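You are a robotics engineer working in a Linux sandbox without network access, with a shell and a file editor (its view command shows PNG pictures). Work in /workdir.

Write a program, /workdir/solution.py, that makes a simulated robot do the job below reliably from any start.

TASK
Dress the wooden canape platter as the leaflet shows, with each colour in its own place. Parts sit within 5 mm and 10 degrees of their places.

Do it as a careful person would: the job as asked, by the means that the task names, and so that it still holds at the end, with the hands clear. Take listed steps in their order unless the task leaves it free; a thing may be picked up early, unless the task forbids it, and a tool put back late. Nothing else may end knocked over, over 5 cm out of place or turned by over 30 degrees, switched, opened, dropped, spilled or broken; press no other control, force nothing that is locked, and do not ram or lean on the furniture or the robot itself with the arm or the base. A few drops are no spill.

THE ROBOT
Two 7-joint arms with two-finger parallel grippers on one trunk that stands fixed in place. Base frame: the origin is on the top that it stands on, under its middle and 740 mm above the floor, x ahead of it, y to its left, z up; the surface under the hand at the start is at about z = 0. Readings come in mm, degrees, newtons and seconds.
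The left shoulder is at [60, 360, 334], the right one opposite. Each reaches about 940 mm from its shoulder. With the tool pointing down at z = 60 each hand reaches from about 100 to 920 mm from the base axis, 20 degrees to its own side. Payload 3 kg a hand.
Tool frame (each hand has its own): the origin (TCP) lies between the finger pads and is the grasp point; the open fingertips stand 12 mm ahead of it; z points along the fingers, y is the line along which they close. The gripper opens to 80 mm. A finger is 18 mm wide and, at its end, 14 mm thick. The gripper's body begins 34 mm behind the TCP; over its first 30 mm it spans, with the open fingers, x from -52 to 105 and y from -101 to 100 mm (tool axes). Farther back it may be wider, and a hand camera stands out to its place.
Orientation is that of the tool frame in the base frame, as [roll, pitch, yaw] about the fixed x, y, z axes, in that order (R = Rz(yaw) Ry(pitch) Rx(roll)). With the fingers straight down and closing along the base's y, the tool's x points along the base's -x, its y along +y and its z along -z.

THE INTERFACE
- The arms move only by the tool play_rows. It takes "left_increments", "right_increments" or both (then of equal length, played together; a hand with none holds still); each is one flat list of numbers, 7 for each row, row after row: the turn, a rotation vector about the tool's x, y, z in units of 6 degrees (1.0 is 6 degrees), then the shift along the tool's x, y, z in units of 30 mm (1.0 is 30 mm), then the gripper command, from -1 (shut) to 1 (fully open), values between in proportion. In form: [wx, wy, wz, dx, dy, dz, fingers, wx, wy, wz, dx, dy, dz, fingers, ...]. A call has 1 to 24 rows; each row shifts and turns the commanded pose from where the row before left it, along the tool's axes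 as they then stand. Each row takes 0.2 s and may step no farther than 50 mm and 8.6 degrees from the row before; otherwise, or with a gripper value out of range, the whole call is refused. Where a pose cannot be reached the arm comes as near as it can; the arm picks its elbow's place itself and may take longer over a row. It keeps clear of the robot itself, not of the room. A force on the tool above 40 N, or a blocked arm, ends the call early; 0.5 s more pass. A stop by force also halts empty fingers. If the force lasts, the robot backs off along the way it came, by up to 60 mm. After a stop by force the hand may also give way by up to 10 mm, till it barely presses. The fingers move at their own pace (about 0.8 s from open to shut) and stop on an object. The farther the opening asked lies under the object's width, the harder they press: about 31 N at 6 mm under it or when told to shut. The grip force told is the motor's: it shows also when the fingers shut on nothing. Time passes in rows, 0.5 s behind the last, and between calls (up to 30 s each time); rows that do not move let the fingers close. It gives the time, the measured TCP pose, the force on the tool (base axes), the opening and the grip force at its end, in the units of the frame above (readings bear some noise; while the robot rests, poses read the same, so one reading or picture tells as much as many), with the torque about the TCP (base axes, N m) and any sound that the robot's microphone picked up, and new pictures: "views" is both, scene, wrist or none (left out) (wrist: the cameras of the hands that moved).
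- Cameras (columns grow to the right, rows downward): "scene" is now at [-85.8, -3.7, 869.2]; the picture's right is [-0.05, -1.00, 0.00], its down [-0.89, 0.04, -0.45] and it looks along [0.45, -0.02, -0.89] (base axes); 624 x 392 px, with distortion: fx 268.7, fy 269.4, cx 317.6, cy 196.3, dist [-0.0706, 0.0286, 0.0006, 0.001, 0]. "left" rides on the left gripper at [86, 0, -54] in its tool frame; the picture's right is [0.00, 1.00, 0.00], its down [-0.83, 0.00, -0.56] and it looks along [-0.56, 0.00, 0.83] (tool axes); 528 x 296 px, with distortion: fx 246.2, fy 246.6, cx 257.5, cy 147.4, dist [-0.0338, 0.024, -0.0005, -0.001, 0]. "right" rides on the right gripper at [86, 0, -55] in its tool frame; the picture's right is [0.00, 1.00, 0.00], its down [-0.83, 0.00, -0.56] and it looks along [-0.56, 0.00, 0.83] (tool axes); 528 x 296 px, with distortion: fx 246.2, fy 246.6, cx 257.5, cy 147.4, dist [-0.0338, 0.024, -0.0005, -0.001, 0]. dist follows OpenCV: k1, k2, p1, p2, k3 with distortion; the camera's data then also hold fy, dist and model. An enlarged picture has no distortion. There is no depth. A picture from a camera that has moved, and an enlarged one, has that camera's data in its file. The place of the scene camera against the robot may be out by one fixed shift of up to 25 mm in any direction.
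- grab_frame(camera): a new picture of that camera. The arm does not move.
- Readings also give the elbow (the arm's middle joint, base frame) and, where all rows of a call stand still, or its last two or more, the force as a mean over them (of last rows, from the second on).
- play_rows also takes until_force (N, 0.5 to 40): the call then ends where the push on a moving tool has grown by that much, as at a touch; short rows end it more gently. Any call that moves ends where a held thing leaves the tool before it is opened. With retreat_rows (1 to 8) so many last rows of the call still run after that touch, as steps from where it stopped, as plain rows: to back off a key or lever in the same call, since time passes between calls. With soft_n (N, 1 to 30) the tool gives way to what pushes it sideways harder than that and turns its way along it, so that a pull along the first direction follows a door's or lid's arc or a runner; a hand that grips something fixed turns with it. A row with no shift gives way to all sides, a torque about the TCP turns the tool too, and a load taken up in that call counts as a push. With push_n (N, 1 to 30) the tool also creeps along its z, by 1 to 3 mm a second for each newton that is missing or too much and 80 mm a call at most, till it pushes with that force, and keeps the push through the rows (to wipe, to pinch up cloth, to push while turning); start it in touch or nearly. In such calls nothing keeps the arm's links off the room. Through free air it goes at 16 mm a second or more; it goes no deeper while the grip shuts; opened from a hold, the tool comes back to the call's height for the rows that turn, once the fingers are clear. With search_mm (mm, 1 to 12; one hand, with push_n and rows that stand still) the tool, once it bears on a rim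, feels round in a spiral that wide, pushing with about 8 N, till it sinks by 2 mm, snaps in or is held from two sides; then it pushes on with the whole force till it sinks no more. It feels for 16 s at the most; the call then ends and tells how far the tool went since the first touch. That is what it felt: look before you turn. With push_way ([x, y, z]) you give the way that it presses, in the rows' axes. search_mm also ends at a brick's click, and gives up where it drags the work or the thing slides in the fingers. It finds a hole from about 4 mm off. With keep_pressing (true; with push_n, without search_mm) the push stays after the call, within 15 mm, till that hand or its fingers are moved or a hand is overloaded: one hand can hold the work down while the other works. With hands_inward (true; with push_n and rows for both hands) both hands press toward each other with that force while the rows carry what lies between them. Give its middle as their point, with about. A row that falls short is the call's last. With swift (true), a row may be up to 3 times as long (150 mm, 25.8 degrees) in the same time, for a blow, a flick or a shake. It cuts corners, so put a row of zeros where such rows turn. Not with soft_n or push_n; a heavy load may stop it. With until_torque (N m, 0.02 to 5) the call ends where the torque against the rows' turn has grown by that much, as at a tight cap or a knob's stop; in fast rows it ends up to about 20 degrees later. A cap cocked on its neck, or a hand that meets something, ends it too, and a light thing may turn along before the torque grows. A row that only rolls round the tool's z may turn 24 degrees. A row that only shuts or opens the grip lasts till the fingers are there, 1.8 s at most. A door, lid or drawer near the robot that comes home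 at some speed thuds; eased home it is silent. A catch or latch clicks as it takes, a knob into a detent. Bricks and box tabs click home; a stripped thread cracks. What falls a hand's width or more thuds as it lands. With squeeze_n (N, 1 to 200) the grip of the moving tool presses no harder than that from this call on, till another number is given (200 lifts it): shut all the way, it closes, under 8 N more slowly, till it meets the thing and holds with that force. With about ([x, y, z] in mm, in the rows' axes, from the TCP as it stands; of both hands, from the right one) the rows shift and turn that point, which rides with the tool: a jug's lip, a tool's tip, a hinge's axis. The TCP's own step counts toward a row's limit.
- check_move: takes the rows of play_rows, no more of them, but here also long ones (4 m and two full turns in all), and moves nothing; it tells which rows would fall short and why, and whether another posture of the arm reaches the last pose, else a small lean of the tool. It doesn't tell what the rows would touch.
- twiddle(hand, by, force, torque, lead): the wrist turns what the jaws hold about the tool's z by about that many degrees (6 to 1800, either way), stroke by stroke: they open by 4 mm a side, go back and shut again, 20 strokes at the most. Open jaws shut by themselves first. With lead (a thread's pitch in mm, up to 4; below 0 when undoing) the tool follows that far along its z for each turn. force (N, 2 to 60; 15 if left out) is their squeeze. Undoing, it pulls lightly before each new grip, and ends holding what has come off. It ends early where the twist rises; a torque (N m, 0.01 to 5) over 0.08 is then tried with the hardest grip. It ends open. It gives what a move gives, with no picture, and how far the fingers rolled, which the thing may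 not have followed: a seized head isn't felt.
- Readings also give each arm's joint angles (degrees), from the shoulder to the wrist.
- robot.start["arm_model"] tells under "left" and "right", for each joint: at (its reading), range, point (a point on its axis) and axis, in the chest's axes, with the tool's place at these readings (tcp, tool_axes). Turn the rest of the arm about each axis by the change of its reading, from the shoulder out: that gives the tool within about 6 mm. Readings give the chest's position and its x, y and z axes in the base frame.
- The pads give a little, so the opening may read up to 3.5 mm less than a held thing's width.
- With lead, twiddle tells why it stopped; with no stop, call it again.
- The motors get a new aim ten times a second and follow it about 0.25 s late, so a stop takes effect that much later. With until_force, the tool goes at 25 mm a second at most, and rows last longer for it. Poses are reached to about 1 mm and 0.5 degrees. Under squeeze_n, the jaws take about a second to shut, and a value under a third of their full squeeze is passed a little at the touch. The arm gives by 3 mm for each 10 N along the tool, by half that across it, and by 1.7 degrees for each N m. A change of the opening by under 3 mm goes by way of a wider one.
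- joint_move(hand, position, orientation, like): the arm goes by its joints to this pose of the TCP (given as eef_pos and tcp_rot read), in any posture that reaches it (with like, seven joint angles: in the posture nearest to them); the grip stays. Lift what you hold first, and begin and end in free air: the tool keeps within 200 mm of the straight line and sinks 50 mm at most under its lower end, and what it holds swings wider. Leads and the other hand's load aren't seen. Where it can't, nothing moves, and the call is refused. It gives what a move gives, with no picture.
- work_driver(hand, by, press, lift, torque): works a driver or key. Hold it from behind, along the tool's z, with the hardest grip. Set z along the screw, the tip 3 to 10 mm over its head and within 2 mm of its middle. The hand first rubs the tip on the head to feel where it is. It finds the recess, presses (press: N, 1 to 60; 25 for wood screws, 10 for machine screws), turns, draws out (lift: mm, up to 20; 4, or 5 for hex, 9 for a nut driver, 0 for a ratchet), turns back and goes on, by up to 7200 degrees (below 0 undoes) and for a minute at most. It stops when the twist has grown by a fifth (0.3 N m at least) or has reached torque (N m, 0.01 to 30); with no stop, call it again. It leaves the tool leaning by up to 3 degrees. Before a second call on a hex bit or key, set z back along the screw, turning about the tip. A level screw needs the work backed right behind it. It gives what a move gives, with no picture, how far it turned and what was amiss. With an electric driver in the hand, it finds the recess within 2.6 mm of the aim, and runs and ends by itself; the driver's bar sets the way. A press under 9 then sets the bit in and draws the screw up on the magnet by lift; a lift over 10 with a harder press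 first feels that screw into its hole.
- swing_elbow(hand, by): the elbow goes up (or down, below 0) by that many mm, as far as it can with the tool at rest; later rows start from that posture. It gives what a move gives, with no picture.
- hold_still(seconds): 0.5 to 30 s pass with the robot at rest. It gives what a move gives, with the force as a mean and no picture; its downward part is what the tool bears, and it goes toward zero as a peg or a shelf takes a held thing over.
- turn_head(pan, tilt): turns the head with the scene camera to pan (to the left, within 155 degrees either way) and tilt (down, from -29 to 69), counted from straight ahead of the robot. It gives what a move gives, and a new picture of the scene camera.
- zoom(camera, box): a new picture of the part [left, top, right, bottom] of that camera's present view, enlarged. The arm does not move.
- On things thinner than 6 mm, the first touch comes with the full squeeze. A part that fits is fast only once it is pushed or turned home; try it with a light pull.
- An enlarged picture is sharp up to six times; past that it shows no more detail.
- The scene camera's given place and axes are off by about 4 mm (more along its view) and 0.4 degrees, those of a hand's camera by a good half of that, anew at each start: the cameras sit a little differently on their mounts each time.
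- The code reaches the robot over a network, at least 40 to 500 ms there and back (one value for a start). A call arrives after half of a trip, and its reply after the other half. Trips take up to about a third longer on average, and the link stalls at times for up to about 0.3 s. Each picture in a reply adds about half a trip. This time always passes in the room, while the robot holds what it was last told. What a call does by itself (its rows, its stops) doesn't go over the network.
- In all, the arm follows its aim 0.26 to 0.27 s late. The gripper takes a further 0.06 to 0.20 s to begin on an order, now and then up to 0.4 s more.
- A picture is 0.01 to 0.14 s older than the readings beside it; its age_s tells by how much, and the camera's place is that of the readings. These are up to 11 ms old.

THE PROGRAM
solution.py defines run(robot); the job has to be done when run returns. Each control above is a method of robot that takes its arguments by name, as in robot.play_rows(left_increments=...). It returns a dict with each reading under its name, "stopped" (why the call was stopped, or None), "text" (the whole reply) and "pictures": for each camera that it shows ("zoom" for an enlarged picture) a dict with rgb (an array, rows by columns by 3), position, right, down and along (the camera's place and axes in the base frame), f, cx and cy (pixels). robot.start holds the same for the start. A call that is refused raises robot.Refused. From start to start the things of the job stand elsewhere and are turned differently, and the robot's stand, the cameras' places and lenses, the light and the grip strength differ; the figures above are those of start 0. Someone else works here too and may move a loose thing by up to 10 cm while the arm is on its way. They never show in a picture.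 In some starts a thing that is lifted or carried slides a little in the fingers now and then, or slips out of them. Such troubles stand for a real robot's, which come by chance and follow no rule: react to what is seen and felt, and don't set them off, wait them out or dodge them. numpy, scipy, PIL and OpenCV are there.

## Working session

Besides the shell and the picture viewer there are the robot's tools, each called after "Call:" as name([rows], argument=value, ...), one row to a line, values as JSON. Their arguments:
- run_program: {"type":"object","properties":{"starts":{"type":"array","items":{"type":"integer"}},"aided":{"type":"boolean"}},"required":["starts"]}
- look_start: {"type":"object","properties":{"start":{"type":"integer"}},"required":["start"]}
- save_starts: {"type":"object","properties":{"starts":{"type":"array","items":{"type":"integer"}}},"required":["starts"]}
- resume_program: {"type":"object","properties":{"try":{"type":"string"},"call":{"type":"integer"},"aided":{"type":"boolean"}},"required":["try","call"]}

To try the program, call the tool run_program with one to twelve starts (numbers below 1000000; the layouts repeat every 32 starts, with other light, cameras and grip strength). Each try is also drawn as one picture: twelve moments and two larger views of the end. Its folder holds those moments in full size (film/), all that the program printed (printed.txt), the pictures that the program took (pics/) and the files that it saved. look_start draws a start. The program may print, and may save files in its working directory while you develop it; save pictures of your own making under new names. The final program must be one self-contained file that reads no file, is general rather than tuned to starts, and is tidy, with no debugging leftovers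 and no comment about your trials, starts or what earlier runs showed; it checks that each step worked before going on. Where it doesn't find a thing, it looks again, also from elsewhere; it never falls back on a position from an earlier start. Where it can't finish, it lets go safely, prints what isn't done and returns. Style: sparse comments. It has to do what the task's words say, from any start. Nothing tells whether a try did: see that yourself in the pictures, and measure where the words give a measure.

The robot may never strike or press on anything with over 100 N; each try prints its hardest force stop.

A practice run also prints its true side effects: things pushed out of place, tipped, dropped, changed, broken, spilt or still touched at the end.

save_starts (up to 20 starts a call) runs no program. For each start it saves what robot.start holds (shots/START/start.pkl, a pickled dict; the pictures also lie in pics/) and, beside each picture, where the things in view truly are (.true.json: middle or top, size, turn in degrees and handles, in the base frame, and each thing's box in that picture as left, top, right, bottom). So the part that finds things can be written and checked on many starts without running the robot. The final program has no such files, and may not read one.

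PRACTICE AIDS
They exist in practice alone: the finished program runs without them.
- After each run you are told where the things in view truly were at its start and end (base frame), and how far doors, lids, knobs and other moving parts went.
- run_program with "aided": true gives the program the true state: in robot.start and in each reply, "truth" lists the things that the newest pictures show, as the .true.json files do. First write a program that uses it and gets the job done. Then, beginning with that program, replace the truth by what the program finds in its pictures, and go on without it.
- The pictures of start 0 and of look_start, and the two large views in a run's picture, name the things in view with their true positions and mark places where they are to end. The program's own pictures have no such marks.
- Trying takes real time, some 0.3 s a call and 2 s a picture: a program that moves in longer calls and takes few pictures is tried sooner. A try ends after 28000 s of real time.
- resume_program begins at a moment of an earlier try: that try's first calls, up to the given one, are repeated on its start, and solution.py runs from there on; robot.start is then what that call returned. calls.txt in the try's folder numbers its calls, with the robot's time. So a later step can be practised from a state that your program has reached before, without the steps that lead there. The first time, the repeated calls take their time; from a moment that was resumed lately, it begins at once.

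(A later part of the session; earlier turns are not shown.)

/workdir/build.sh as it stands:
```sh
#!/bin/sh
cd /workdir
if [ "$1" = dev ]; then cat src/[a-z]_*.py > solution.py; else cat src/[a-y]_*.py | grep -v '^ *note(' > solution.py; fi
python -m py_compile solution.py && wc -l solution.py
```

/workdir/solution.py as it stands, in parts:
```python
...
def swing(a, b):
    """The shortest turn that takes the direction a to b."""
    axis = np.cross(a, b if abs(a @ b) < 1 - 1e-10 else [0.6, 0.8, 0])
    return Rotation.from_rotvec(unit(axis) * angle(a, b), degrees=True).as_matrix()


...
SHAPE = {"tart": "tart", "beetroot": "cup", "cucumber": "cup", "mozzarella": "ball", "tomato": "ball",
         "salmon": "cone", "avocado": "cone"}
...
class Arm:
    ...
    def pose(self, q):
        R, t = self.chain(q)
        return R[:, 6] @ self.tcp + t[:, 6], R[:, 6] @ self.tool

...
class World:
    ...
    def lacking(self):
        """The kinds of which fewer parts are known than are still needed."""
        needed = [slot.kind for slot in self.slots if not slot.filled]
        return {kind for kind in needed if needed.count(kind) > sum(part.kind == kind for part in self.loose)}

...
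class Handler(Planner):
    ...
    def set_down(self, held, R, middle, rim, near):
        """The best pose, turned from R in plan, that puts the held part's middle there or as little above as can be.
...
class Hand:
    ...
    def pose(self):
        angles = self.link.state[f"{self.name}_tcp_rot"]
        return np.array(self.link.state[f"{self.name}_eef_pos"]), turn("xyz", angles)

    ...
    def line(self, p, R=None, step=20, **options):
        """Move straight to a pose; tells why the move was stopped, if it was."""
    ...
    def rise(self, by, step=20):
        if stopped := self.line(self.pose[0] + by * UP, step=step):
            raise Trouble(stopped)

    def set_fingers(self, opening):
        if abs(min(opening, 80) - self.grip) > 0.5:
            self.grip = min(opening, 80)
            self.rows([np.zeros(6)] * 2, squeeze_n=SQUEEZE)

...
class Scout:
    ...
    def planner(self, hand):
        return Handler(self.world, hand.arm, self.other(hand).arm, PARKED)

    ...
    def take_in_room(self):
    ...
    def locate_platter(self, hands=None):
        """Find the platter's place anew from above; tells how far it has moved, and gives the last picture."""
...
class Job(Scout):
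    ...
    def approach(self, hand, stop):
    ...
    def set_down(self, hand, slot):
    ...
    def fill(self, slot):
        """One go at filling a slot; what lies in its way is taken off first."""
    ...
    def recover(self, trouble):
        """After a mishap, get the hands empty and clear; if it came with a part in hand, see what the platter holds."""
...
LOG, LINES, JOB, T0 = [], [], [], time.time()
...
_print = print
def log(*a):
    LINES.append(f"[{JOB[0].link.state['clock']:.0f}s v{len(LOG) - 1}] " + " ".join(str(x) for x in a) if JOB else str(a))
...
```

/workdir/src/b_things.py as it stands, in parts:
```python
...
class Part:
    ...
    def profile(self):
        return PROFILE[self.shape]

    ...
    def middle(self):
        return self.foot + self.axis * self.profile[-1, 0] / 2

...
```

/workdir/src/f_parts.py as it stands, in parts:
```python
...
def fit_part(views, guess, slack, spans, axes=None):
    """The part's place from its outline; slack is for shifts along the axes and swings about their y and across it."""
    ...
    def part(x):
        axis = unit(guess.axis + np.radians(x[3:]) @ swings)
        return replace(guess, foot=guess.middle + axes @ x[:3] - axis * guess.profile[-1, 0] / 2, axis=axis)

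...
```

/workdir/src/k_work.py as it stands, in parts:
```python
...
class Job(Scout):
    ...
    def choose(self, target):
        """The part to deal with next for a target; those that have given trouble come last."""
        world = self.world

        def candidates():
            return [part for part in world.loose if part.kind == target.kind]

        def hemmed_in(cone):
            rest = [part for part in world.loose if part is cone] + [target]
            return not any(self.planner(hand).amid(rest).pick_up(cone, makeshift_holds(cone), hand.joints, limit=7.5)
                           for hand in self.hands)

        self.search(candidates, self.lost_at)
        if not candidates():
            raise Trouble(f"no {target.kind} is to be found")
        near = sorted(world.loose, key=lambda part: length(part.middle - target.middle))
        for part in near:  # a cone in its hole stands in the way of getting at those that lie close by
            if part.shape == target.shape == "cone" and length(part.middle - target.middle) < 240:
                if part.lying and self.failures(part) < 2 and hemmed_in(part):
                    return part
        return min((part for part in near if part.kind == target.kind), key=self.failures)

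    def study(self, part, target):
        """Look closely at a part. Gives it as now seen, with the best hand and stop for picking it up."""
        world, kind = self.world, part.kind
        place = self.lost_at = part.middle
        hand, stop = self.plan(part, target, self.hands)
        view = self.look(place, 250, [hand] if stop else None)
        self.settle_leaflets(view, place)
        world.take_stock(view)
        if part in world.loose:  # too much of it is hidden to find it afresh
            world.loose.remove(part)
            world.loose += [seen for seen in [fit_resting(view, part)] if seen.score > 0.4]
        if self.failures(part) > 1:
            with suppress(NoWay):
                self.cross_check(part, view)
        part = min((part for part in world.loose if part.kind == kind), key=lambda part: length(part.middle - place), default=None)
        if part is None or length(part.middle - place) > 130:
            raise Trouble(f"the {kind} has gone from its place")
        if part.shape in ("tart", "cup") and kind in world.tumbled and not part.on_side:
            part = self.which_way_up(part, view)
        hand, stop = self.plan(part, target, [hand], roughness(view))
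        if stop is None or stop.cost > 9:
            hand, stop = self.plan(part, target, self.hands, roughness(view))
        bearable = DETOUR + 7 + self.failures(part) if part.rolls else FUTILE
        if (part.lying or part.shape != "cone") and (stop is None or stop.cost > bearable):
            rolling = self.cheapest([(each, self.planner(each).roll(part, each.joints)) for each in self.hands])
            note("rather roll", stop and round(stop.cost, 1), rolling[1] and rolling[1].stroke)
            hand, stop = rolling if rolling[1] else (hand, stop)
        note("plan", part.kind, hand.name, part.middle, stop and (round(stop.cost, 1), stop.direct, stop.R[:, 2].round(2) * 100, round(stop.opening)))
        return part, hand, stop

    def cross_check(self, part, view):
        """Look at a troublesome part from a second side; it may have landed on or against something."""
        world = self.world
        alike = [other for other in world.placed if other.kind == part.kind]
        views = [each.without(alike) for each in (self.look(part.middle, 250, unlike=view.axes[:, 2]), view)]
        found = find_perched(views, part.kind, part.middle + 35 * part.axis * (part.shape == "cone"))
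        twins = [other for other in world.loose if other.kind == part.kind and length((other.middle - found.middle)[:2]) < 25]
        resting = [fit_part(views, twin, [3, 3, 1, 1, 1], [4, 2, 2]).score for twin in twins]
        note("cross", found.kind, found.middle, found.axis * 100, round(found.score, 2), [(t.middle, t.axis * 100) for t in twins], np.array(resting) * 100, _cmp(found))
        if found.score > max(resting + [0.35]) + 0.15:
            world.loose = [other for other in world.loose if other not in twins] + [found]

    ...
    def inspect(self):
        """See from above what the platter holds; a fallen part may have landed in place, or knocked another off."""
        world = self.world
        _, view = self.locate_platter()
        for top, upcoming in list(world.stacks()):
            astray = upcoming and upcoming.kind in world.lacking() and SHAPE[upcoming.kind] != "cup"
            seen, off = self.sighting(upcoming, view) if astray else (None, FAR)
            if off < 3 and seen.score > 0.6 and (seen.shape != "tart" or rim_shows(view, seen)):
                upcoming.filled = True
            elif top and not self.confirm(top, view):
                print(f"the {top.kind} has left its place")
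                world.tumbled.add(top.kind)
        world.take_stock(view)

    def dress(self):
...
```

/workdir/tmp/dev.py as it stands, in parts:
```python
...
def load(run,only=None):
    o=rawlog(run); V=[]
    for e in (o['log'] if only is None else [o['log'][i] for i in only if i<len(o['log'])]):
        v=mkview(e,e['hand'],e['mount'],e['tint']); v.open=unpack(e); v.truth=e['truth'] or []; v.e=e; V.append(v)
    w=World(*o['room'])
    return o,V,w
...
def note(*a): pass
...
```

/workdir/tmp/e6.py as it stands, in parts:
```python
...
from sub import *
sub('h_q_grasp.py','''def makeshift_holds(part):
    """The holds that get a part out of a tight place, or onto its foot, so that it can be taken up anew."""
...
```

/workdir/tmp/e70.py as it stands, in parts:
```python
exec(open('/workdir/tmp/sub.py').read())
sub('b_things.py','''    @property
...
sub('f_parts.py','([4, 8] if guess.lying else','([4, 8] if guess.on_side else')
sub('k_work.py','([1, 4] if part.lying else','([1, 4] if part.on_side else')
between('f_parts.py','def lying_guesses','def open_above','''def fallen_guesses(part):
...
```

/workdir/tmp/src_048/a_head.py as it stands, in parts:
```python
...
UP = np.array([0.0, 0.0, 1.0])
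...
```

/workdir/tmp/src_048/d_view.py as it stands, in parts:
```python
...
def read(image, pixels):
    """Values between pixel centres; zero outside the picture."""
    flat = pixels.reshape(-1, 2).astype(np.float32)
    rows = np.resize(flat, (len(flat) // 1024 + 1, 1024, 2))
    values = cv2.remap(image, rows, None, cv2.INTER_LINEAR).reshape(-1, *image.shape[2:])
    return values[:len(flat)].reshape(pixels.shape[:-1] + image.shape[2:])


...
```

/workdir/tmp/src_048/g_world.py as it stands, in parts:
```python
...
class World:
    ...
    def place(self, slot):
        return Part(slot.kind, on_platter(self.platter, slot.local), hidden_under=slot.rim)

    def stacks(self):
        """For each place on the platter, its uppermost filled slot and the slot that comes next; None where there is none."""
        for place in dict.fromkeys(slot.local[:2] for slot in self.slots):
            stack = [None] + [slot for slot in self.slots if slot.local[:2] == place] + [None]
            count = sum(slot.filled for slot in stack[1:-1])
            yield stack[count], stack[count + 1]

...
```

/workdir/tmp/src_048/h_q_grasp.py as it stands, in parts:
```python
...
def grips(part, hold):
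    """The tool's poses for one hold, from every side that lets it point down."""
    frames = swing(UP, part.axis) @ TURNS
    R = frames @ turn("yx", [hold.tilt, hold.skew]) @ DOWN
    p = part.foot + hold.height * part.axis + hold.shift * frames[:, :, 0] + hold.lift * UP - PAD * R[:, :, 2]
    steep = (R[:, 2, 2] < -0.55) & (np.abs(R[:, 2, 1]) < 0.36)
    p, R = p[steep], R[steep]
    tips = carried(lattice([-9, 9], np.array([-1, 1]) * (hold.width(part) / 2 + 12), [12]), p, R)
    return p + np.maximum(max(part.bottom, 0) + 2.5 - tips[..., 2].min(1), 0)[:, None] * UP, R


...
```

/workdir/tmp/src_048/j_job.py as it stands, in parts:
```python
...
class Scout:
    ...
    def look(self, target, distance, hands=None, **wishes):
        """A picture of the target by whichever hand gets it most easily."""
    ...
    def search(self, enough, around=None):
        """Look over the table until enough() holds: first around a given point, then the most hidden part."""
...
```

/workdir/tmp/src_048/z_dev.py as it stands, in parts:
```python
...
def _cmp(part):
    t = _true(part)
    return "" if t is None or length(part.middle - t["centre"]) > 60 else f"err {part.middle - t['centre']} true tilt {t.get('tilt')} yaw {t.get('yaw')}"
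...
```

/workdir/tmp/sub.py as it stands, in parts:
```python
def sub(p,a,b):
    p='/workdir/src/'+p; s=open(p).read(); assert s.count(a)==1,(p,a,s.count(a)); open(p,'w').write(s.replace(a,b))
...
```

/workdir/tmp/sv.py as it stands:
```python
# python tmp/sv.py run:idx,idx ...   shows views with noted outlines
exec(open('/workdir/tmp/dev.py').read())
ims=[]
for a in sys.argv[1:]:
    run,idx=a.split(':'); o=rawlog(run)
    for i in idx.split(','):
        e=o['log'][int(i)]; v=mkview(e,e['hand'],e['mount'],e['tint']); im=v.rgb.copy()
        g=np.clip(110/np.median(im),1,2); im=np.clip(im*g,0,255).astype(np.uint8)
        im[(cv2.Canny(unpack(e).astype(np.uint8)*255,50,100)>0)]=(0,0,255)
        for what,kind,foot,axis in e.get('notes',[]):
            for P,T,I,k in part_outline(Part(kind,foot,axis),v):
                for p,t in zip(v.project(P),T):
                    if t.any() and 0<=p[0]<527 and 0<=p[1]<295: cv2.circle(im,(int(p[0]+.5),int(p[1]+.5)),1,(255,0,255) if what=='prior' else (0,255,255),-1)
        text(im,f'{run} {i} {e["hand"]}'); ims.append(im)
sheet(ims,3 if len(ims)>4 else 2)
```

```bash
cd /workdir; grep -c DROP runs/052*/log.txt | tr '\n' ' '; echo; grep -h cross runs/052*/log.txt | cut -c1-250; echo; grep -E "DROP|PRINT|cross|way up|rather|aside|platter" runs/052_start801/log.txt | grep -v "way up tart True" | cut -c1-130 | head -70
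```

```text
runs/052_start801/log.txt:7 runs/052_start802/log.txt:10 runs/052_start805/log.txt:7 runs/052_start809/log.txt:9 runs/052_start812/log.txt:7 runs/052_start816/log.txt:6 runs/052_start820/log.txt:9 runs/052_start823/log.txt:8 runs/052_start826/log.txt:8 runs/052_start827/log.txt:8 
[257s v27] cross tart [348.8 308.4  12. ] [ 2.7  4.6 99.9] 1.0 [(array([348.4, 308.9,  10.1]), array([ -0.,   0., 100.]))] [96.7] err [-1.2 -1.6  0. ] true tilt 0 yaw 4.0
[749s v96] cross tart [359.9 109.4  53. ] [  -0.8   -2.9 -100. ] 1.0 [(array([359.7, 107.7,  27.4]), array([  0.1,   0. , 100. ]))] [12.5] err [-1.1  0.4 10. ] true tilt 30 yaw -50.0
[868s v111] cross tart [355.1  95.5  39.9] [ -5.6 -10.6  99.3] 1.0 [(array([353.1,  95.9,  27.5]), array([  0.,  -0., 100.]))] [14.3] err [-0.9  0.5 -3.1] true tilt 14 yaw -54.0
[1172s v140] cross mozzarella [263.7 -61.8  12.3] [  0.   0. 100.] 1.0 [(array([263.6, -61.9,  11.7]), array([ -0.,   0., 100.]))] [100.] err [ 0.7 -1.8  1.3] true tilt 119 yaw -176.0
[370s v38] cross beetroot [354.5   4.5  27.7] [ 8.5 15.9 98.4] 0.87 [(array([355.8,   5. ,  30.2]), array([  0. ,   0.1, 100. ]))] [83.3] err [-2.5 -1.5 -2.3] true tilt 0 yaw -3.0
[960s v84] cross salmon [337.9 151.   13.6] [-87.2  46.1  16.5] 0.94 [(array([337.6, 151.1,  12.4]), array([-87.1,  45.9,  17.3]))] [91.8] err [-1.1  0.  -1.4] true tilt 80 yaw 65.0
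[492s v54] cross cucumber [229.4  37.2  14.1] [ 51.3 -85.7   4.2] 0.97 [(array([229.5,  37.5,  14.3]), array([-44.9,  89.3,   3.2]))] [90.] err [-1.6 -0.8 -0.9] true tilt 90 yaw -149.0
[583s v60] cross cucumber [221.3  46.9  10.4] [ 5.2 -0.1 99.9] 1.0 [(array([221.6,  47. ,  10.6]), array([  0.2,  -0. , 100. ]))] [100.] err [-0.7 -0.1 -0.6] true tilt 180 yaw -44.0
[645s v64] cross cucumber [216.8  43.3  14.8] [-54.1  83.8  -7.3] 1.0 [(array([216.6,  43.8,  14.9]), array([-50.7,  86.2,   0. ]))] [96.7] err [-1.2 -1.7  0.8] true tilt 90 yaw -149.0
[695s v67] cross cucumber [221.7  45.6  10.6] [  0.8   0.1 100. ] 1.0 [(array([221.7,  45.5,  11.2]), array([  0.1,  -0. , 100. ]))] [100.] err [-1.3 -1.4 -0.4] true tilt 0 yaw 55.0
[975s v91] cross avocado [525.5  53.9   8.9] [-7.4 98.4 16.3] 0.96 [(array([524.9,  54.2,  11.5]), array([-7.6, 98.4, 16.3]))] [97.9] err [-0.5 -0.1 -2.1] true tilt 80 yaw 174.0
[1099s v98] cross avocado [ 233.8 -114.5   11.5] [ 69.3 -70.1  17.2] 0.88 [(array([ 233.7, -114.4,   11.5]), array([ 68.8, -70.3,  18. ]))] [85.4] err [-1.2  0.5  0.5] true tilt 80 yaw 42.0
[897s v82] cross salmon [569.1 -18.7  11.1] [ -7.2 -97.7  20.1] 1.0 [(array([569.1, -18.5,  11.3]), array([ -7. , -97.8,  19.6]))] [97.7] 
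[1150s v93] cross salmon [525.6 -12.    8. ] [-24.1 -94.4  22.6] 0.83 [(array([525.1, -11.1,  11.5]), array([-24.5, -95. ,  19.5]))] [79.2] 
[452s v57] cross tart [447.1 249.   22.3] [-46.9  71.   52.5] 0.74 [] [] err [ 0.1 -1.   2.3] true tilt 59 yaw -168.0
[493s v59] cross tart [453.4 252.3  20.5] [-31.5  77.4  54.9] 0.85 [] [] err [-0.6 -0.7  0.5] true tilt 58 yaw -167.0
[534s v61] cross tart [463.9 252.7  21.2] [ 2.8 77.8 62.8] 0.91 [(array([462.7, 257. ,   7.5]), array([ -0.,  -0., 100.]))] [11.1] err [-0.1 -1.3  1.2] true tilt 53 yaw -167.0
[590s v64] cross tart [222.6 -35.2   9.7] [-4.5  5.1 99.8] 0.88 [(array([222.4, -34.5,   7.4]), array([ -0.,   0., 100.]))] [85.7] err [-0.4 -0.2  1.7] true tilt 0 yaw -150.0
[972s v103] cross mozzarella [476.2 -64.2  11.7] [  0.   0. 100.] 0.3 [(array([476.6, -64. ,  11.3]), array([  0.,   0., 100.]))] [29.6] err [ 0.2 -1.2  0.7] true tilt 39 yaw 162.0
[1273s v119] cross avocado [432.2 233.9  15.1] [92.  38.7 -5.3] 0.98 [(array([431.6, 233.7,  14.2]), array([92.1, 38.2,  7.9]))] [83.] err [-0.8 -0.1 -0.9] true tilt 93 yaw 123.0
[1232s v102] cross avocado [ 228.6 -181.8   11.1] [77.9 59.9 18.5] 0.94 [(array([ 228.7, -181.6,   12.6]), array([77.5, 60. , 19.8]))] [93.6] err [-0.4 -0.8  0.1] true tilt 80 yaw 162.0
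[478s v43] cross beetroot [318.4 -11.   30.7] [ 3.2  2.3 99.9] 1.0 [] [] err [-0.6  0.  -0.3] true tilt 0 yaw 168.0
[711s v63] cross mozzarella [310.6 -85.5  30.7] [ -0.  -0. 100.] 0.61 [] [] err [-0.4 -0.5 -0.3] true tilt 0 yaw 4.0
[825s v68] cross avocado [484.4 240.3  11.4] [-90.8  37.   19.6] 0.76 [(array([484. , 240.2,  10.4]), array([-90.9,  37.2,  19. ]))] [72.3] err [-0.6 -0.7  0.4] true tilt 80 yaw 34.0
[1157s v82] cross avocado [222.3 -31.4   9.8] [56.4 80.6 18. ] 0.96 [(array([222.3, -31.6,  11.6]), array([56.3, 80.2, 19.8]))] [93.6] err [-0.7 -0.4 -1.2] true tilt 80 yaw -69.0
[294s v29] cross tart [506.1  88.2   7.7] [88.6 38.7 25.4] 0.42 [] [] 
[301s v31] cross tart [338.8 224.9  16.7] [  0.9 -54.3  83.9] 1.0 [(array([337.7, 220.9,  10.5]), array([ -0.,   0., 100.]))] [26.7] err [-0.2 -0.1 -0.3] true tilt 33 yaw 12.0
[390s v41] cross tart [505.3  86.2   8.6] [91.6 26.2 30.3] 0.48 [] [] 
[403s v44] cross tart [443.3 123.8  55.8] [  0.8  -0.4 100. ] 0.86 [] [] err [-0.7 -0.2 -0.2] true tilt 0 yaw -173.0
[536s v57] cross cucumber [ 582.2 -205.    12. ] [ -2.1   1.7 100. ] 0.97 [(array([ 582. , -205. ,   11.3]), array([  0. ,   0.1, 100. ]))] [93.3] err [-0.8  1.   1. ] true tilt 0 yaw 145.0
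[634s v68] cross cucumber [157.8 -26.3  11.6] [ 4.   1.2 99.9] 1.0 [(array([158.2, -26.1,  10.9]), array([  0.1,   0. , 100. ]))] [100.] err [-0.2 -0.3  0.6] true tilt 0 yaw 113.0
[1026s v109] cross avocado [543.4 225.1  21.7] [-96.6 -22.  -13.5] 0.94 [(array([545.2, 224.7,  14.2]), array([-96.1, -21.2,  17.9]))] [48.7] err [-1.6  0.1  4.7] true tilt 93 yaw -76.0
[1191s v118] cross avocado [545.5 218.2  17.3] [-95.9 -28.4  -0.5] 0.95 [(array([544.7, 218.4,  14.4]), array([-94.3, -29.1,  15.8]))] [71.8] err [0.5 0.2 1.3] true tilt 93 yaw -71.0
[474s v47] cross beetroot [ 393.5 -264.6   17.8] [ -5.1 -81.5  57.7] 1.0 [(array([ 394.1, -264.9,   19.8]), array([99. , -3.1, 13.7]))] [60.] err [-0.5 -0.6 -0.2] true tilt 56 yaw 168.0
[659s v63] cross mozzarella [ 264.8 -158.7   12.1] [  0.   0. 100.] 0.76 [(array([ 264.8, -158.8,   11.5]), array([  0.,   0., 100.]))] [76.1] err [-1.2 -0.7  1.1] true tilt 0 yaw 113.0
[701s v68] cross mozzarella [ 279.9 -154.    11. ] [  0.   0. 100.] 0.46 [(array([ 280.3, -154.6,   11.6]), array([  0.,   0., 100.]))] [46.1] err [-1.1  0.   0. ] true tilt 0 yaw 116.0
[1098s v94] cross avocado [ 409.1 -136.1   65.4] [-9.2  0.3 99.6] 0.8 [(array([ 407. , -136.8,   66.6]), array([ -0.,  -0., 100.]))] [61.2] err [ 0.1 -0.1 -1.6] true tilt 3 yaw 100.0
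[1140s v99] cross salmon [208.9 -68.2  11.3] [-88.7 -41.5  20.4] 0.98 [(array([208.7, -68.3,  11.3]), array([-89.3, -40.9,  18.8]))] [97.9] 

[23s v3] platter [389.5  -1.2 -89.5] 0.83 1.8137962874919895
[73s v9] DROP tart [312.4 104.1  92.3]
[78s v9] PRINT the tart slipped out of the fingers
[82s v10] platter [389.9  -1.3 -89.5] 0.89 0.47065037869635123
[152s v17] DROP tart [365.5  99.3  97.6]
[157s v17] PRINT the tart slipped out of the fingers
[161s v18] platter [389.8  -1.8 -89.4] 0.9 0.76349894142387
[235s v24] DROP tart [356.5 311.9  89. ]
[240s v24] PRINT the tart slipped out of the fingers
[248s v25] platter [389.4  -1.5 -89.5] 0.93 0.3597725121984906
[257s v27] cross tart [348.8 308.4  12. ] [ 2.7  4.6 99.9] 1.0 [(array([348.4, 308.9,  10.1]), array([ -0.,   0., 100.]))] [96.7] 
[337s v37] PRINT the tart has gone from its place
[532s v65] PRINT no tart is to be found
[564s v68] DROP tart [364.7 -26.7  89.3]
[569s v68] PRINT the tart slipped out of the fingers
[576s v69] platter [389.9  -1.5 -89.5] 0.93 0.6587880323835364
[578s v70] platter [390.   -1.5 -89.5] 0.93 0.7016732195495
[581s v71] PRINT the tart has left its place
[670s v84] PRINT the tart has gone from its place
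[670s v84] PRINT ABANDON tart
[684s v86] PRINT the beetroot is no longer where it was
[698s v88] way up beetroot True err [-1.  -0.1 -0.5] true tilt 0 yaw -173.0
[720s v89] DROP beetroot [278.  -92.7 101.1]
[725s v89] PRINT the beetroot slipped out of the fingers
[730s v90] platter [389.   -1.1 -89.7] 0.87 0.7854400815190296
[733s v91] platter [389.   -0.8 -89.8] 0.92 0.9805965009968903
[738s v93] platter [389.3  -0.  -89.8] 0.88 1.4041706844119657
[741s v94] PRINT the tart has left its place
[749s v96] cross tart [359.9 109.4  53. ] [  -0.8   -2.9 -100. ] 1.0 [(array([359.7, 107.7,  27.4]), array([  0.1,   0. , 100. ]))
[749s v96] way up tart False err [-1.1  0.4 10. ] true tilt 30 yaw -50.0
[782s v97] PRINT the tart was not caught
[827s v102] platter [389.6 -10.9 -88.1] 0.9 10.131933000195545
[848s v105] platter [389.4 -11.3 -88.1] 0.9 0.4242588536314843
[851s v106] platter [389.4 -11.3 -88.1] 0.9 0.43658269896665375
[856s v108] platter [389.6 -11.  -88.1] 0.9 0.11753909386732278
[859s v109] PRINT the tart has left its place
[868s v111] cross tart [355.1  95.5  39.9] [ -5.6 -10.6  99.3] 1.0 [(array([353.1,  95.9,  27.5]), array([  0.,  -0., 100.]))] [14
[906s v114] platter [389.3 -10.7 -88.1] 0.88 0.4511616046871158
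[906s v114] PRINT the tart does not go into its place
[906s v114] aside [ 186.9 -116.4   18.8]
[924s v115] platter [389.5 -10.9 -88.1] 0.89 0.18968361775021392
[972s v120] platter [389.5 -10.9 -88.1] 0.9 0.1953561683280125
[980s v122] way up beetroot True err [-1.6  0.2 -0.8] true tilt 0 yaw 81.0
[1024s v127] way up beetroot True err [-0.9 -0.7 -0.7] true tilt 0 yaw -164.0
[1065s v131] platter [389.6 -11.2 -88.1] 0.9 0.2553384477639325
[1098s v133] DROP mozzarella [262.5 -84.1  81.2]
[1102s v133] PRINT the mozzarella slipped out of the fingers
[1110s v134] platter [389.4 -11.  -88.1] 0.9 0.36072517563787637
[1172s v140] cross mozzarella [263.7 -61.8  12.3] [  0.   0. 100.] 1.0 [(array([263.6, -61.9,  11.7]), array([ -0.,   0., 100.]))]
[1195s v141] DROP mozzarella [333.  -49.2 109.4]
[1199s v141] PRINT the mozzarella slipped out of the fingers
[1203s v142] platter [389.9 -11.8 -87.8] 0.9 1.0951601446256152
[1260s v148] platter [389.4 -11.  -88.1] 0.9 0.24838515219433824
[1267s v148] PRINT Not done: the platter lacks salmon, avocado, avocado, salmon.
```

```bash
cd /workdir && python tmp/sv.py 052_start801:18,69,71,90,95,96,102,106,148; sed -n '/v69\]/,/v84\]/p' runs/052_start801/log.txt | grep -v -E "stock|score 0.00" | cut -c1-150 | head -24; sed -n '/749s/,/827s/p' runs/052_start801/log.txt | grep -v stock | cut -c1-150 | tail -16
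```

```text
[576s v69] platter [389.9  -1.5 -89.5] 0.93 0.6587880323835364
[578s v70] platter [390.   -1.5 -89.5] 0.93 0.7016732195495
[581s v71] PRINT the tart has left its place
[581s v71] placed tart right [359.6  33.1  22.2] tilt 0.0 yaw -54.6 score 1.00 err [-0.4 -0.9 -0.8] true tilt 0 yaw 106.0 | off [ 0.4 -1.5 -0. ]
[581s v71] placed tart right [358.  -39.6  22.3] tilt 0.0 yaw 41.1 score 0.47 err [-1.  -2.6 -0.7] true tilt 0 yaw -6.0 | off [-1.8 -2.1  0. ]
[591s v73] way up tart True err [-0.6 -1.8  4.3] true tilt 0 yaw -6.0
[591s v73] plan tart right [358.4 -38.8  27.3] (np.float64(3.0), True, array([  -0.,    0., -100.]), 73)
[596s v74] hover tart right [358.3 -39.4  27.1] tilt 0.0 yaw -67.2 score 0.46 err [-0.7 -2.4  4.1] true tilt 0 yaw -6.0 
[606s v74] lowered [ 0.2 -0.1 -0.4] False
[609s v74] shut 47.9
[613s v75] held tart right [357.9 106.4  88.5] tilt 0.2 yaw -95.8 score 0.56 err [-2.1 -2.6  3.5] true tilt 0 yaw 0.0 | shift(tool) [ 0.9 -0.1  0.2] p
[622s v75] lowered [ 0.1 -0.1  3.4] True
[626s v76] placed tart right [360.8 108.1  22.3] tilt 0.0 yaw 44.0 score 0.43 err [-0.2 -0.9 -0.7] true tilt 0 yaw 1.0 | off [2.2 1.5 0. ]
[670s v84] PRINT the tart has gone from its place
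[749s v96] cross tart [359.9 109.4  53. ] [  -0.8   -2.9 -100. ] 1.0 [(array([359.7, 107.7,  27.4]), array([  0.1,   0. , 100. ]))] [12.5] err [-1.1  
[749s v96] way up tart False err [-1.1  0.4 10. ] true tilt 30 yaw -50.0
[749s v96] plan tart left [359.9 109.4  53. ] (np.float64(16.2), False, array([-75.,  13., -64.]), 73)
[764s v97] hover tart left [360.2 108.5  52.6] tilt 178.3 yaw -104.2 score 0.80 err [-0.8 -0.5  9.6] true tilt 30 yaw -50.0 
[774s v97] lowered [ 0.1 -0.1  0.7] False
[779s v97] shut 6.4
[782s v97] PRINT the tart was not caught
[790s v99] way up tart True err [-1.1 -0.   2.2] true tilt 0 yaw 108.0
[790s v99] plan tart left [358.9  24.   25.2] (np.float64(5.3), True, array([  -0.,   -0., -100.]), 64)
[798s v100] hover tart left [359.8  24.4  23.7] tilt 0.1 yaw -89.6 score 0.85 err [-0.2  0.4  0.7] true tilt 0 yaw 108.0 
[807s v100] lowered [-0.1  0.5  0.1] False
[810s v100] shut 49.1
[813s v101] held tart left [359.6 -37.2  86.2] tilt 0.0 yaw -161.7 score 1.00 err [0.6 0.8 0.2] true tilt 0 yaw 90.0 | shift(tool) [ 0.1 -0.   0.4] pr
[822s v101] lowered [ 0.3 -0.8  6.3] True
[827s v102] platter [389.6 -10.9 -88.1] 0.9 10.131933000195545
```

View /workdir/tmp/g.png

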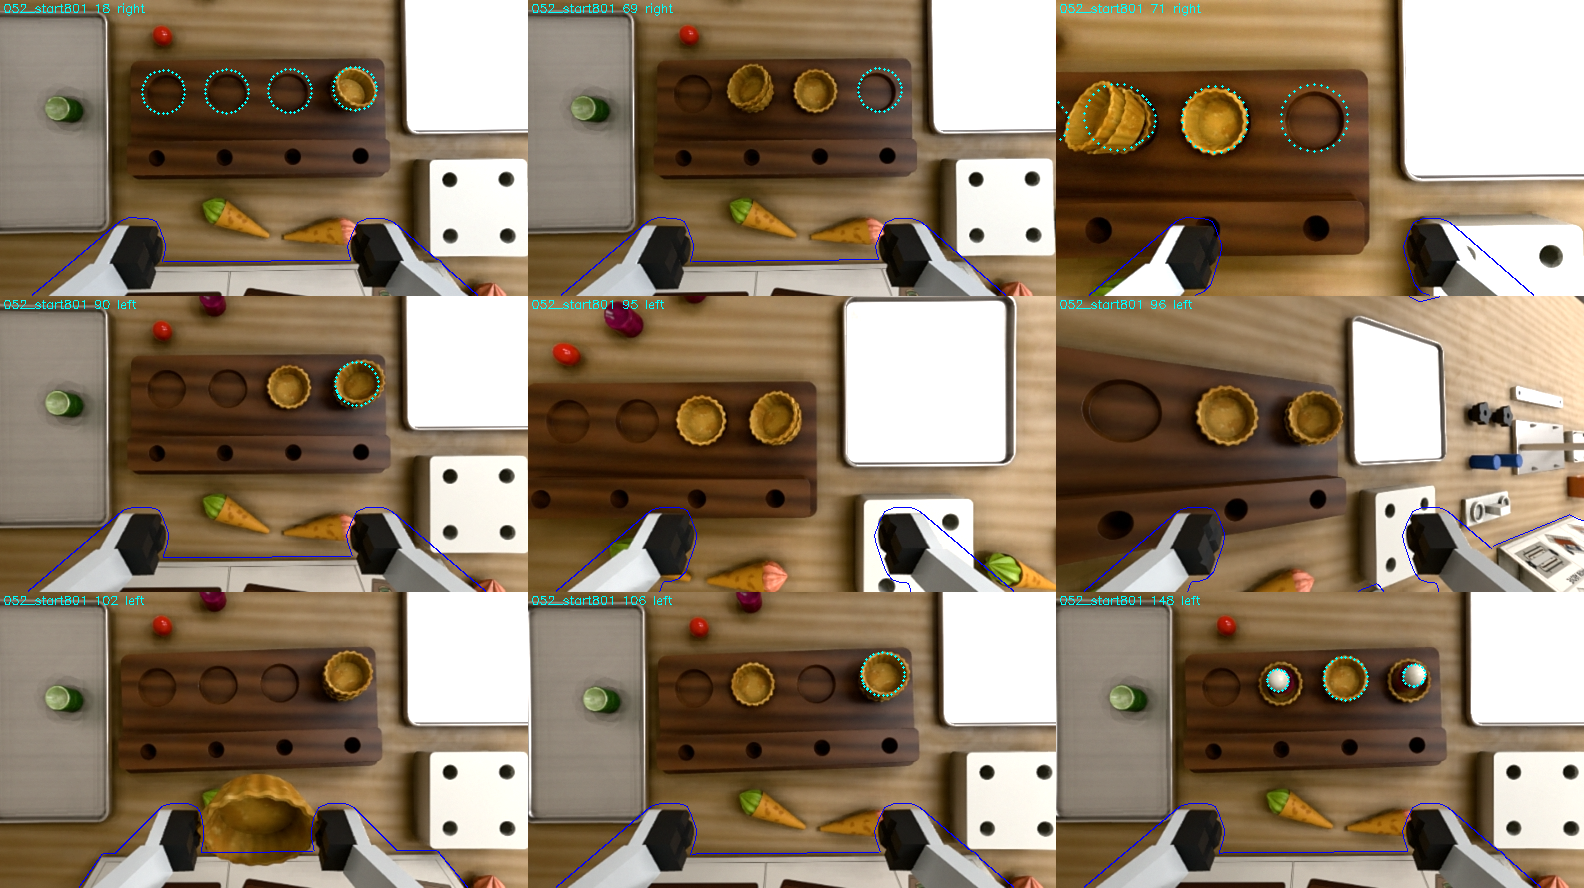

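```bash
cd /workdir && cat > tmp/e71.py <<'EOF'
exec(open('/workdir/tmp/sub.py').read())
sub('k_work.py','max(resting + [0.35]) + 0.15','max(resting + [0.45]) + 0.15')
sub('h_q_grasp.py','max(part.bottom, 0) + 2.5','max(part.bottom, part.hidden_under, 0) + 2.5')
sub('k_work.py','''        self.search(candidates, self.lost_at)
''','''        self.search(candidates, self.lost_at)
        if target.kind == "tart" and not candidates():
            self.find_nested()
''')
sub('k_work.py','''    def study(self, part, target):''','''    def find_nested(self):
        """Look for a lost tart inside those on the platter, where its rim would stand higher than theirs."""
        world = self.world
        for lower in [world.place(top) for top, _ in world.stacks() if top and top.kind == "tart"]:
            view = self.look(lower.middle, 220)
            views = [self.look(lower.middle, 220, unlike=view.axes[:, 2]), view]
            guess = Part("tart", lower.foot + 8 * UP, hidden_under=lower.foot[2] + lower.profile[-1, 0] + 1)
            upper = fit_part(views, guess, [4, 4, 4, 4, 4], [12, 6, 3, 2])
            note("nested", upper.middle - lower.middle, upper.axis * 100, upper.score, _cmp(upper))
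            if upper.score > 0.5 and upper.middle[2] > lower.middle[2] + 4:
                return world.loose.append(upper)

    def study(self, part, target):''')
sub('k_work.py','''                world.tumbled.add(top.kind)
''','''                world.tumbled.add(top.kind)
                return self.inspect()  # so may the one that was under it
''')
EOF
python tmp/e71.py; sed -n '/def study/,/def cross_check/p;/def fill/,/def recover/p' src/k_work.py; grep -n " 16[0-9]\.[0-9] s" runs/052_start801/calls.txt | head -4
```

```text
    def study(self, part, target):
        """Look closely at a part. Gives it as now seen, with the best hand and stop for picking it up."""
        world, kind = self.world, part.kind
        place = self.lost_at = part.middle
        hand, stop = self.plan(part, target, self.hands)
        view = self.look(place, 250, [hand] if stop else None)
        self.settle_leaflets(view, place)
        world.take_stock(view)
        if part in world.loose:  # too much of it is hidden to find it afresh
            world.loose.remove(part)
            world.loose += [seen for seen in [fit_resting(view, part)] if seen.score > 0.4]
        if self.failures(part) > 1:
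            with suppress(NoWay):
                self.cross_check(part, view)
        part = min((part for part in world.loose if part.kind == kind), key=lambda part: length(part.middle - place), default=None)
        if part is None or length(part.middle - place) > 130:
            raise Trouble(f"the {kind} has gone from its place")
        if part.shape in ("tart", "cup") and kind in world.tumbled and not part.on_side:
            part = self.which_way_up(part, view)
        hand, stop = self.plan(part, target, [hand], roughness(view))
        if stop is None or stop.cost > 9:
            hand, stop = self.plan(part, target, self.hands, roughness(view))
        bearable = DETOUR + 7 + self.failures(part) if part.rolls else FUTILE
        if (part.lying or part.shape != "cone") and (stop is None or stop.cost > bearable):
            rolling = self.cheapest([(each, self.planner(each).roll(part, each.joints)) for each in self.hands])
            note("rather roll", stop and round(stop.cost, 1), rolling[1] and rolling[1].stroke)
            hand, stop = rolling if rolling[1] else (hand, stop)
        note("plan", part.kind, hand.name, part.middle, stop and (round(stop.cost, 1), stop.direct, stop.R[:, 2].round(2) * 100, round(stop.opening)))
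        return part, hand, stop

    def cross_check(self, part, view):
    def fill(self, slot):
        """One go at filling a slot; what lies in its way is taken off first."""
        target = self.world.place(slot)
        bulk = target.balls()
        strays = [part for part in self.world.loose if (part.distance(bulk[:, :3]) < bulk[:, 3] + 5).any()]
        part = max(strays, key=lambda part: part.middle[2]) if strays else self.choose(target)
        self.failed_at.append(part.middle)
        part, hand, stop = self.study(part, target)
        if stop is None:
            raise Trouble(f"no hand can take up the {part.kind}")
        if stop.stroke is not None:
            return self.roll(hand, part, stop)
        self.pick_up(hand, part, stop)
        if not stop.direct or part.kind != slot.kind or len(strays) > 1:
            return self.put_aside(hand)
        self.set_down(hand, slot)
        if not self.confirm(slot, hand.view()):
            raise Trouble(f"the {slot.kind} does not sit in its place")

    def recover(self, trouble):
81:81 161.4 s play_rows
82:82 161.6 s grab_frame
83:83 166.3 s joint_move
84:84 166.5 s grab_frame
```

```bash
cd /workdir && cat > tmp/x_nest.py <<'EOF'

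_RNG = np.random.default_rng()
_set_down = Job.set_down
def _drop_set_down(self, hand, slot):
    world = self.world
    if self.drops > 0 and self.when(slot):
        self.drops -= 1
        if slot.kind == "tart":
            middle = world.place(world.slots[0]).middle + np.r_[_RNG.normal(0, 5, 2), _RNG.uniform(35, 70)]
        else:
            middle = world.place(world.slots[_RNG.integers(2)]).middle + np.r_[_RNG.normal(0, 12, 2), 110]
        stop = self.planner(hand).set_down(hand.held, swing(hand.held.axis, UP) if _RNG.random() < 0.5 else hand.taken, middle, 0, hand.joints)
        if stop:
            self.approach(hand, stop); hand.line(stop.p, stop.R)
            log("DROP", hand.held.kind, hand.pose[0])
            hand.set_fingers(hand.opening + 10); hand.held, keep = None, hand.held; hand.rise(60); hand.held = keep; hand.set_fingers(0)
    return _set_down(self, hand, slot)
Job.set_down = _drop_set_down
def _drop_dress(self):
    self.take_in_room(); self.locate_platter([[hand] for hand in self.hands]); world = self.world
    self.search(lambda: not world.lacking())
    def keep(test):
        world.steps = [[s for s in step if test(s)] for step in world.steps]; world.slots = sum(world.steps, [])
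    nest = _RNG.random() < 0.55
    print("scenario", "nest" if nest else "cone")
    if nest:
        keep(lambda s: s.kind == "tart" or SHAPE[s.kind] == "cone"); steps = world.steps[:1]
        self.drops, self.when = 3, lambda slot: sum(s.filled for s in world.slots) == 3 and world.slots[0].filled
        _search = self.search
        def short(enough, around=None):
            n = len(LOG); _search(lambda: enough() or len(LOG) > n + 2, around)
        self.search = short
    else:
        keep(lambda s: abs(s.local[0]) < 50 or SHAPE[s.kind] == "cone"); steps = world.steps[:3] + [world.steps[3][1:3]]
        self.drops, self.when = 4, lambda slot: SHAPE[slot.kind] == "cone"
    tries = dict.fromkeys(world.slots, 0)
    while (step := next((step for step in steps if not all(slot.filled for slot in step)), None)) and time.time() - T0 < 1200:
        slot = min((slot for slot in step if not slot.filled), key=lambda slot: tries[slot] // 3)
        tries[slot] += 1
        try:
            self.fill(slot)
            if all(slot.filled for slot in step): self.inspect()
        except Trouble as trouble:
            world.tumbled.add(slot.kind); self.recover(trouble)
    print("finished" if not step else "time cap", "drops left", self.drops)
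Job.dress = _drop_dress
def print(*a):
    log("PRINT", *a)
    if "slipped" not in str(a[0]) and "Not done" not in str(a[0]): _print(*a)
EOF
./build.sh dev && cat tmp/x_nest.py >> solution.py && python -m py_compile solution.py && cat > tmp/t73.py <<'EOF'
exec(open('/workdir/tmp/dev.py').read())
o,V,w=load('052_start801',[95,96,110,111])
for a,b,c in((1,0,[360,36,15]),(1,0,[360,108,15]),(3,2,[356,97,15]),(3,2,[361,-48,15])):
    lower=Part('tart',np.array(c,float)); guess = Part("tart", lower.foot + 8 * UP, hidden_under=lower.foot[2] + lower.profile[-1, 0] + 1)
    u=fit_part([V[a],V[b]], guess, [4, 4, 4, 4, 4], [12, 6, 3, 2]); print(u.middle-lower.middle,u.axis,u.score)
EOF
python tmp/t73.py
```

```text
2064 solution.py
[ 0.94 -2.08  2.09] [-0.03  0.    1.  ] 0.9333333333333333
[ 0.22  0.78 16.93] [ 0.01 -0.17  0.99] 0.6333333333333333
[-1.04 -2.1  16.38] [ 0.01 -0.02  1.  ] 0.5555555555555556
[0.37 0.46 2.02] [ 0.   -0.03  1.  ] 1.0
```

```bash
cd /workdir && sed -i 's/upper.middle\[2\] > lower.middle\[2\] + 4:/upper.middle[2] > lower.middle[2] + 5:/' src/k_work.py && ./build.sh dev && cat tmp/x_nest.py >> solution.py && python -m py_compile solution.py
```

```text
2064 solution.py
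```

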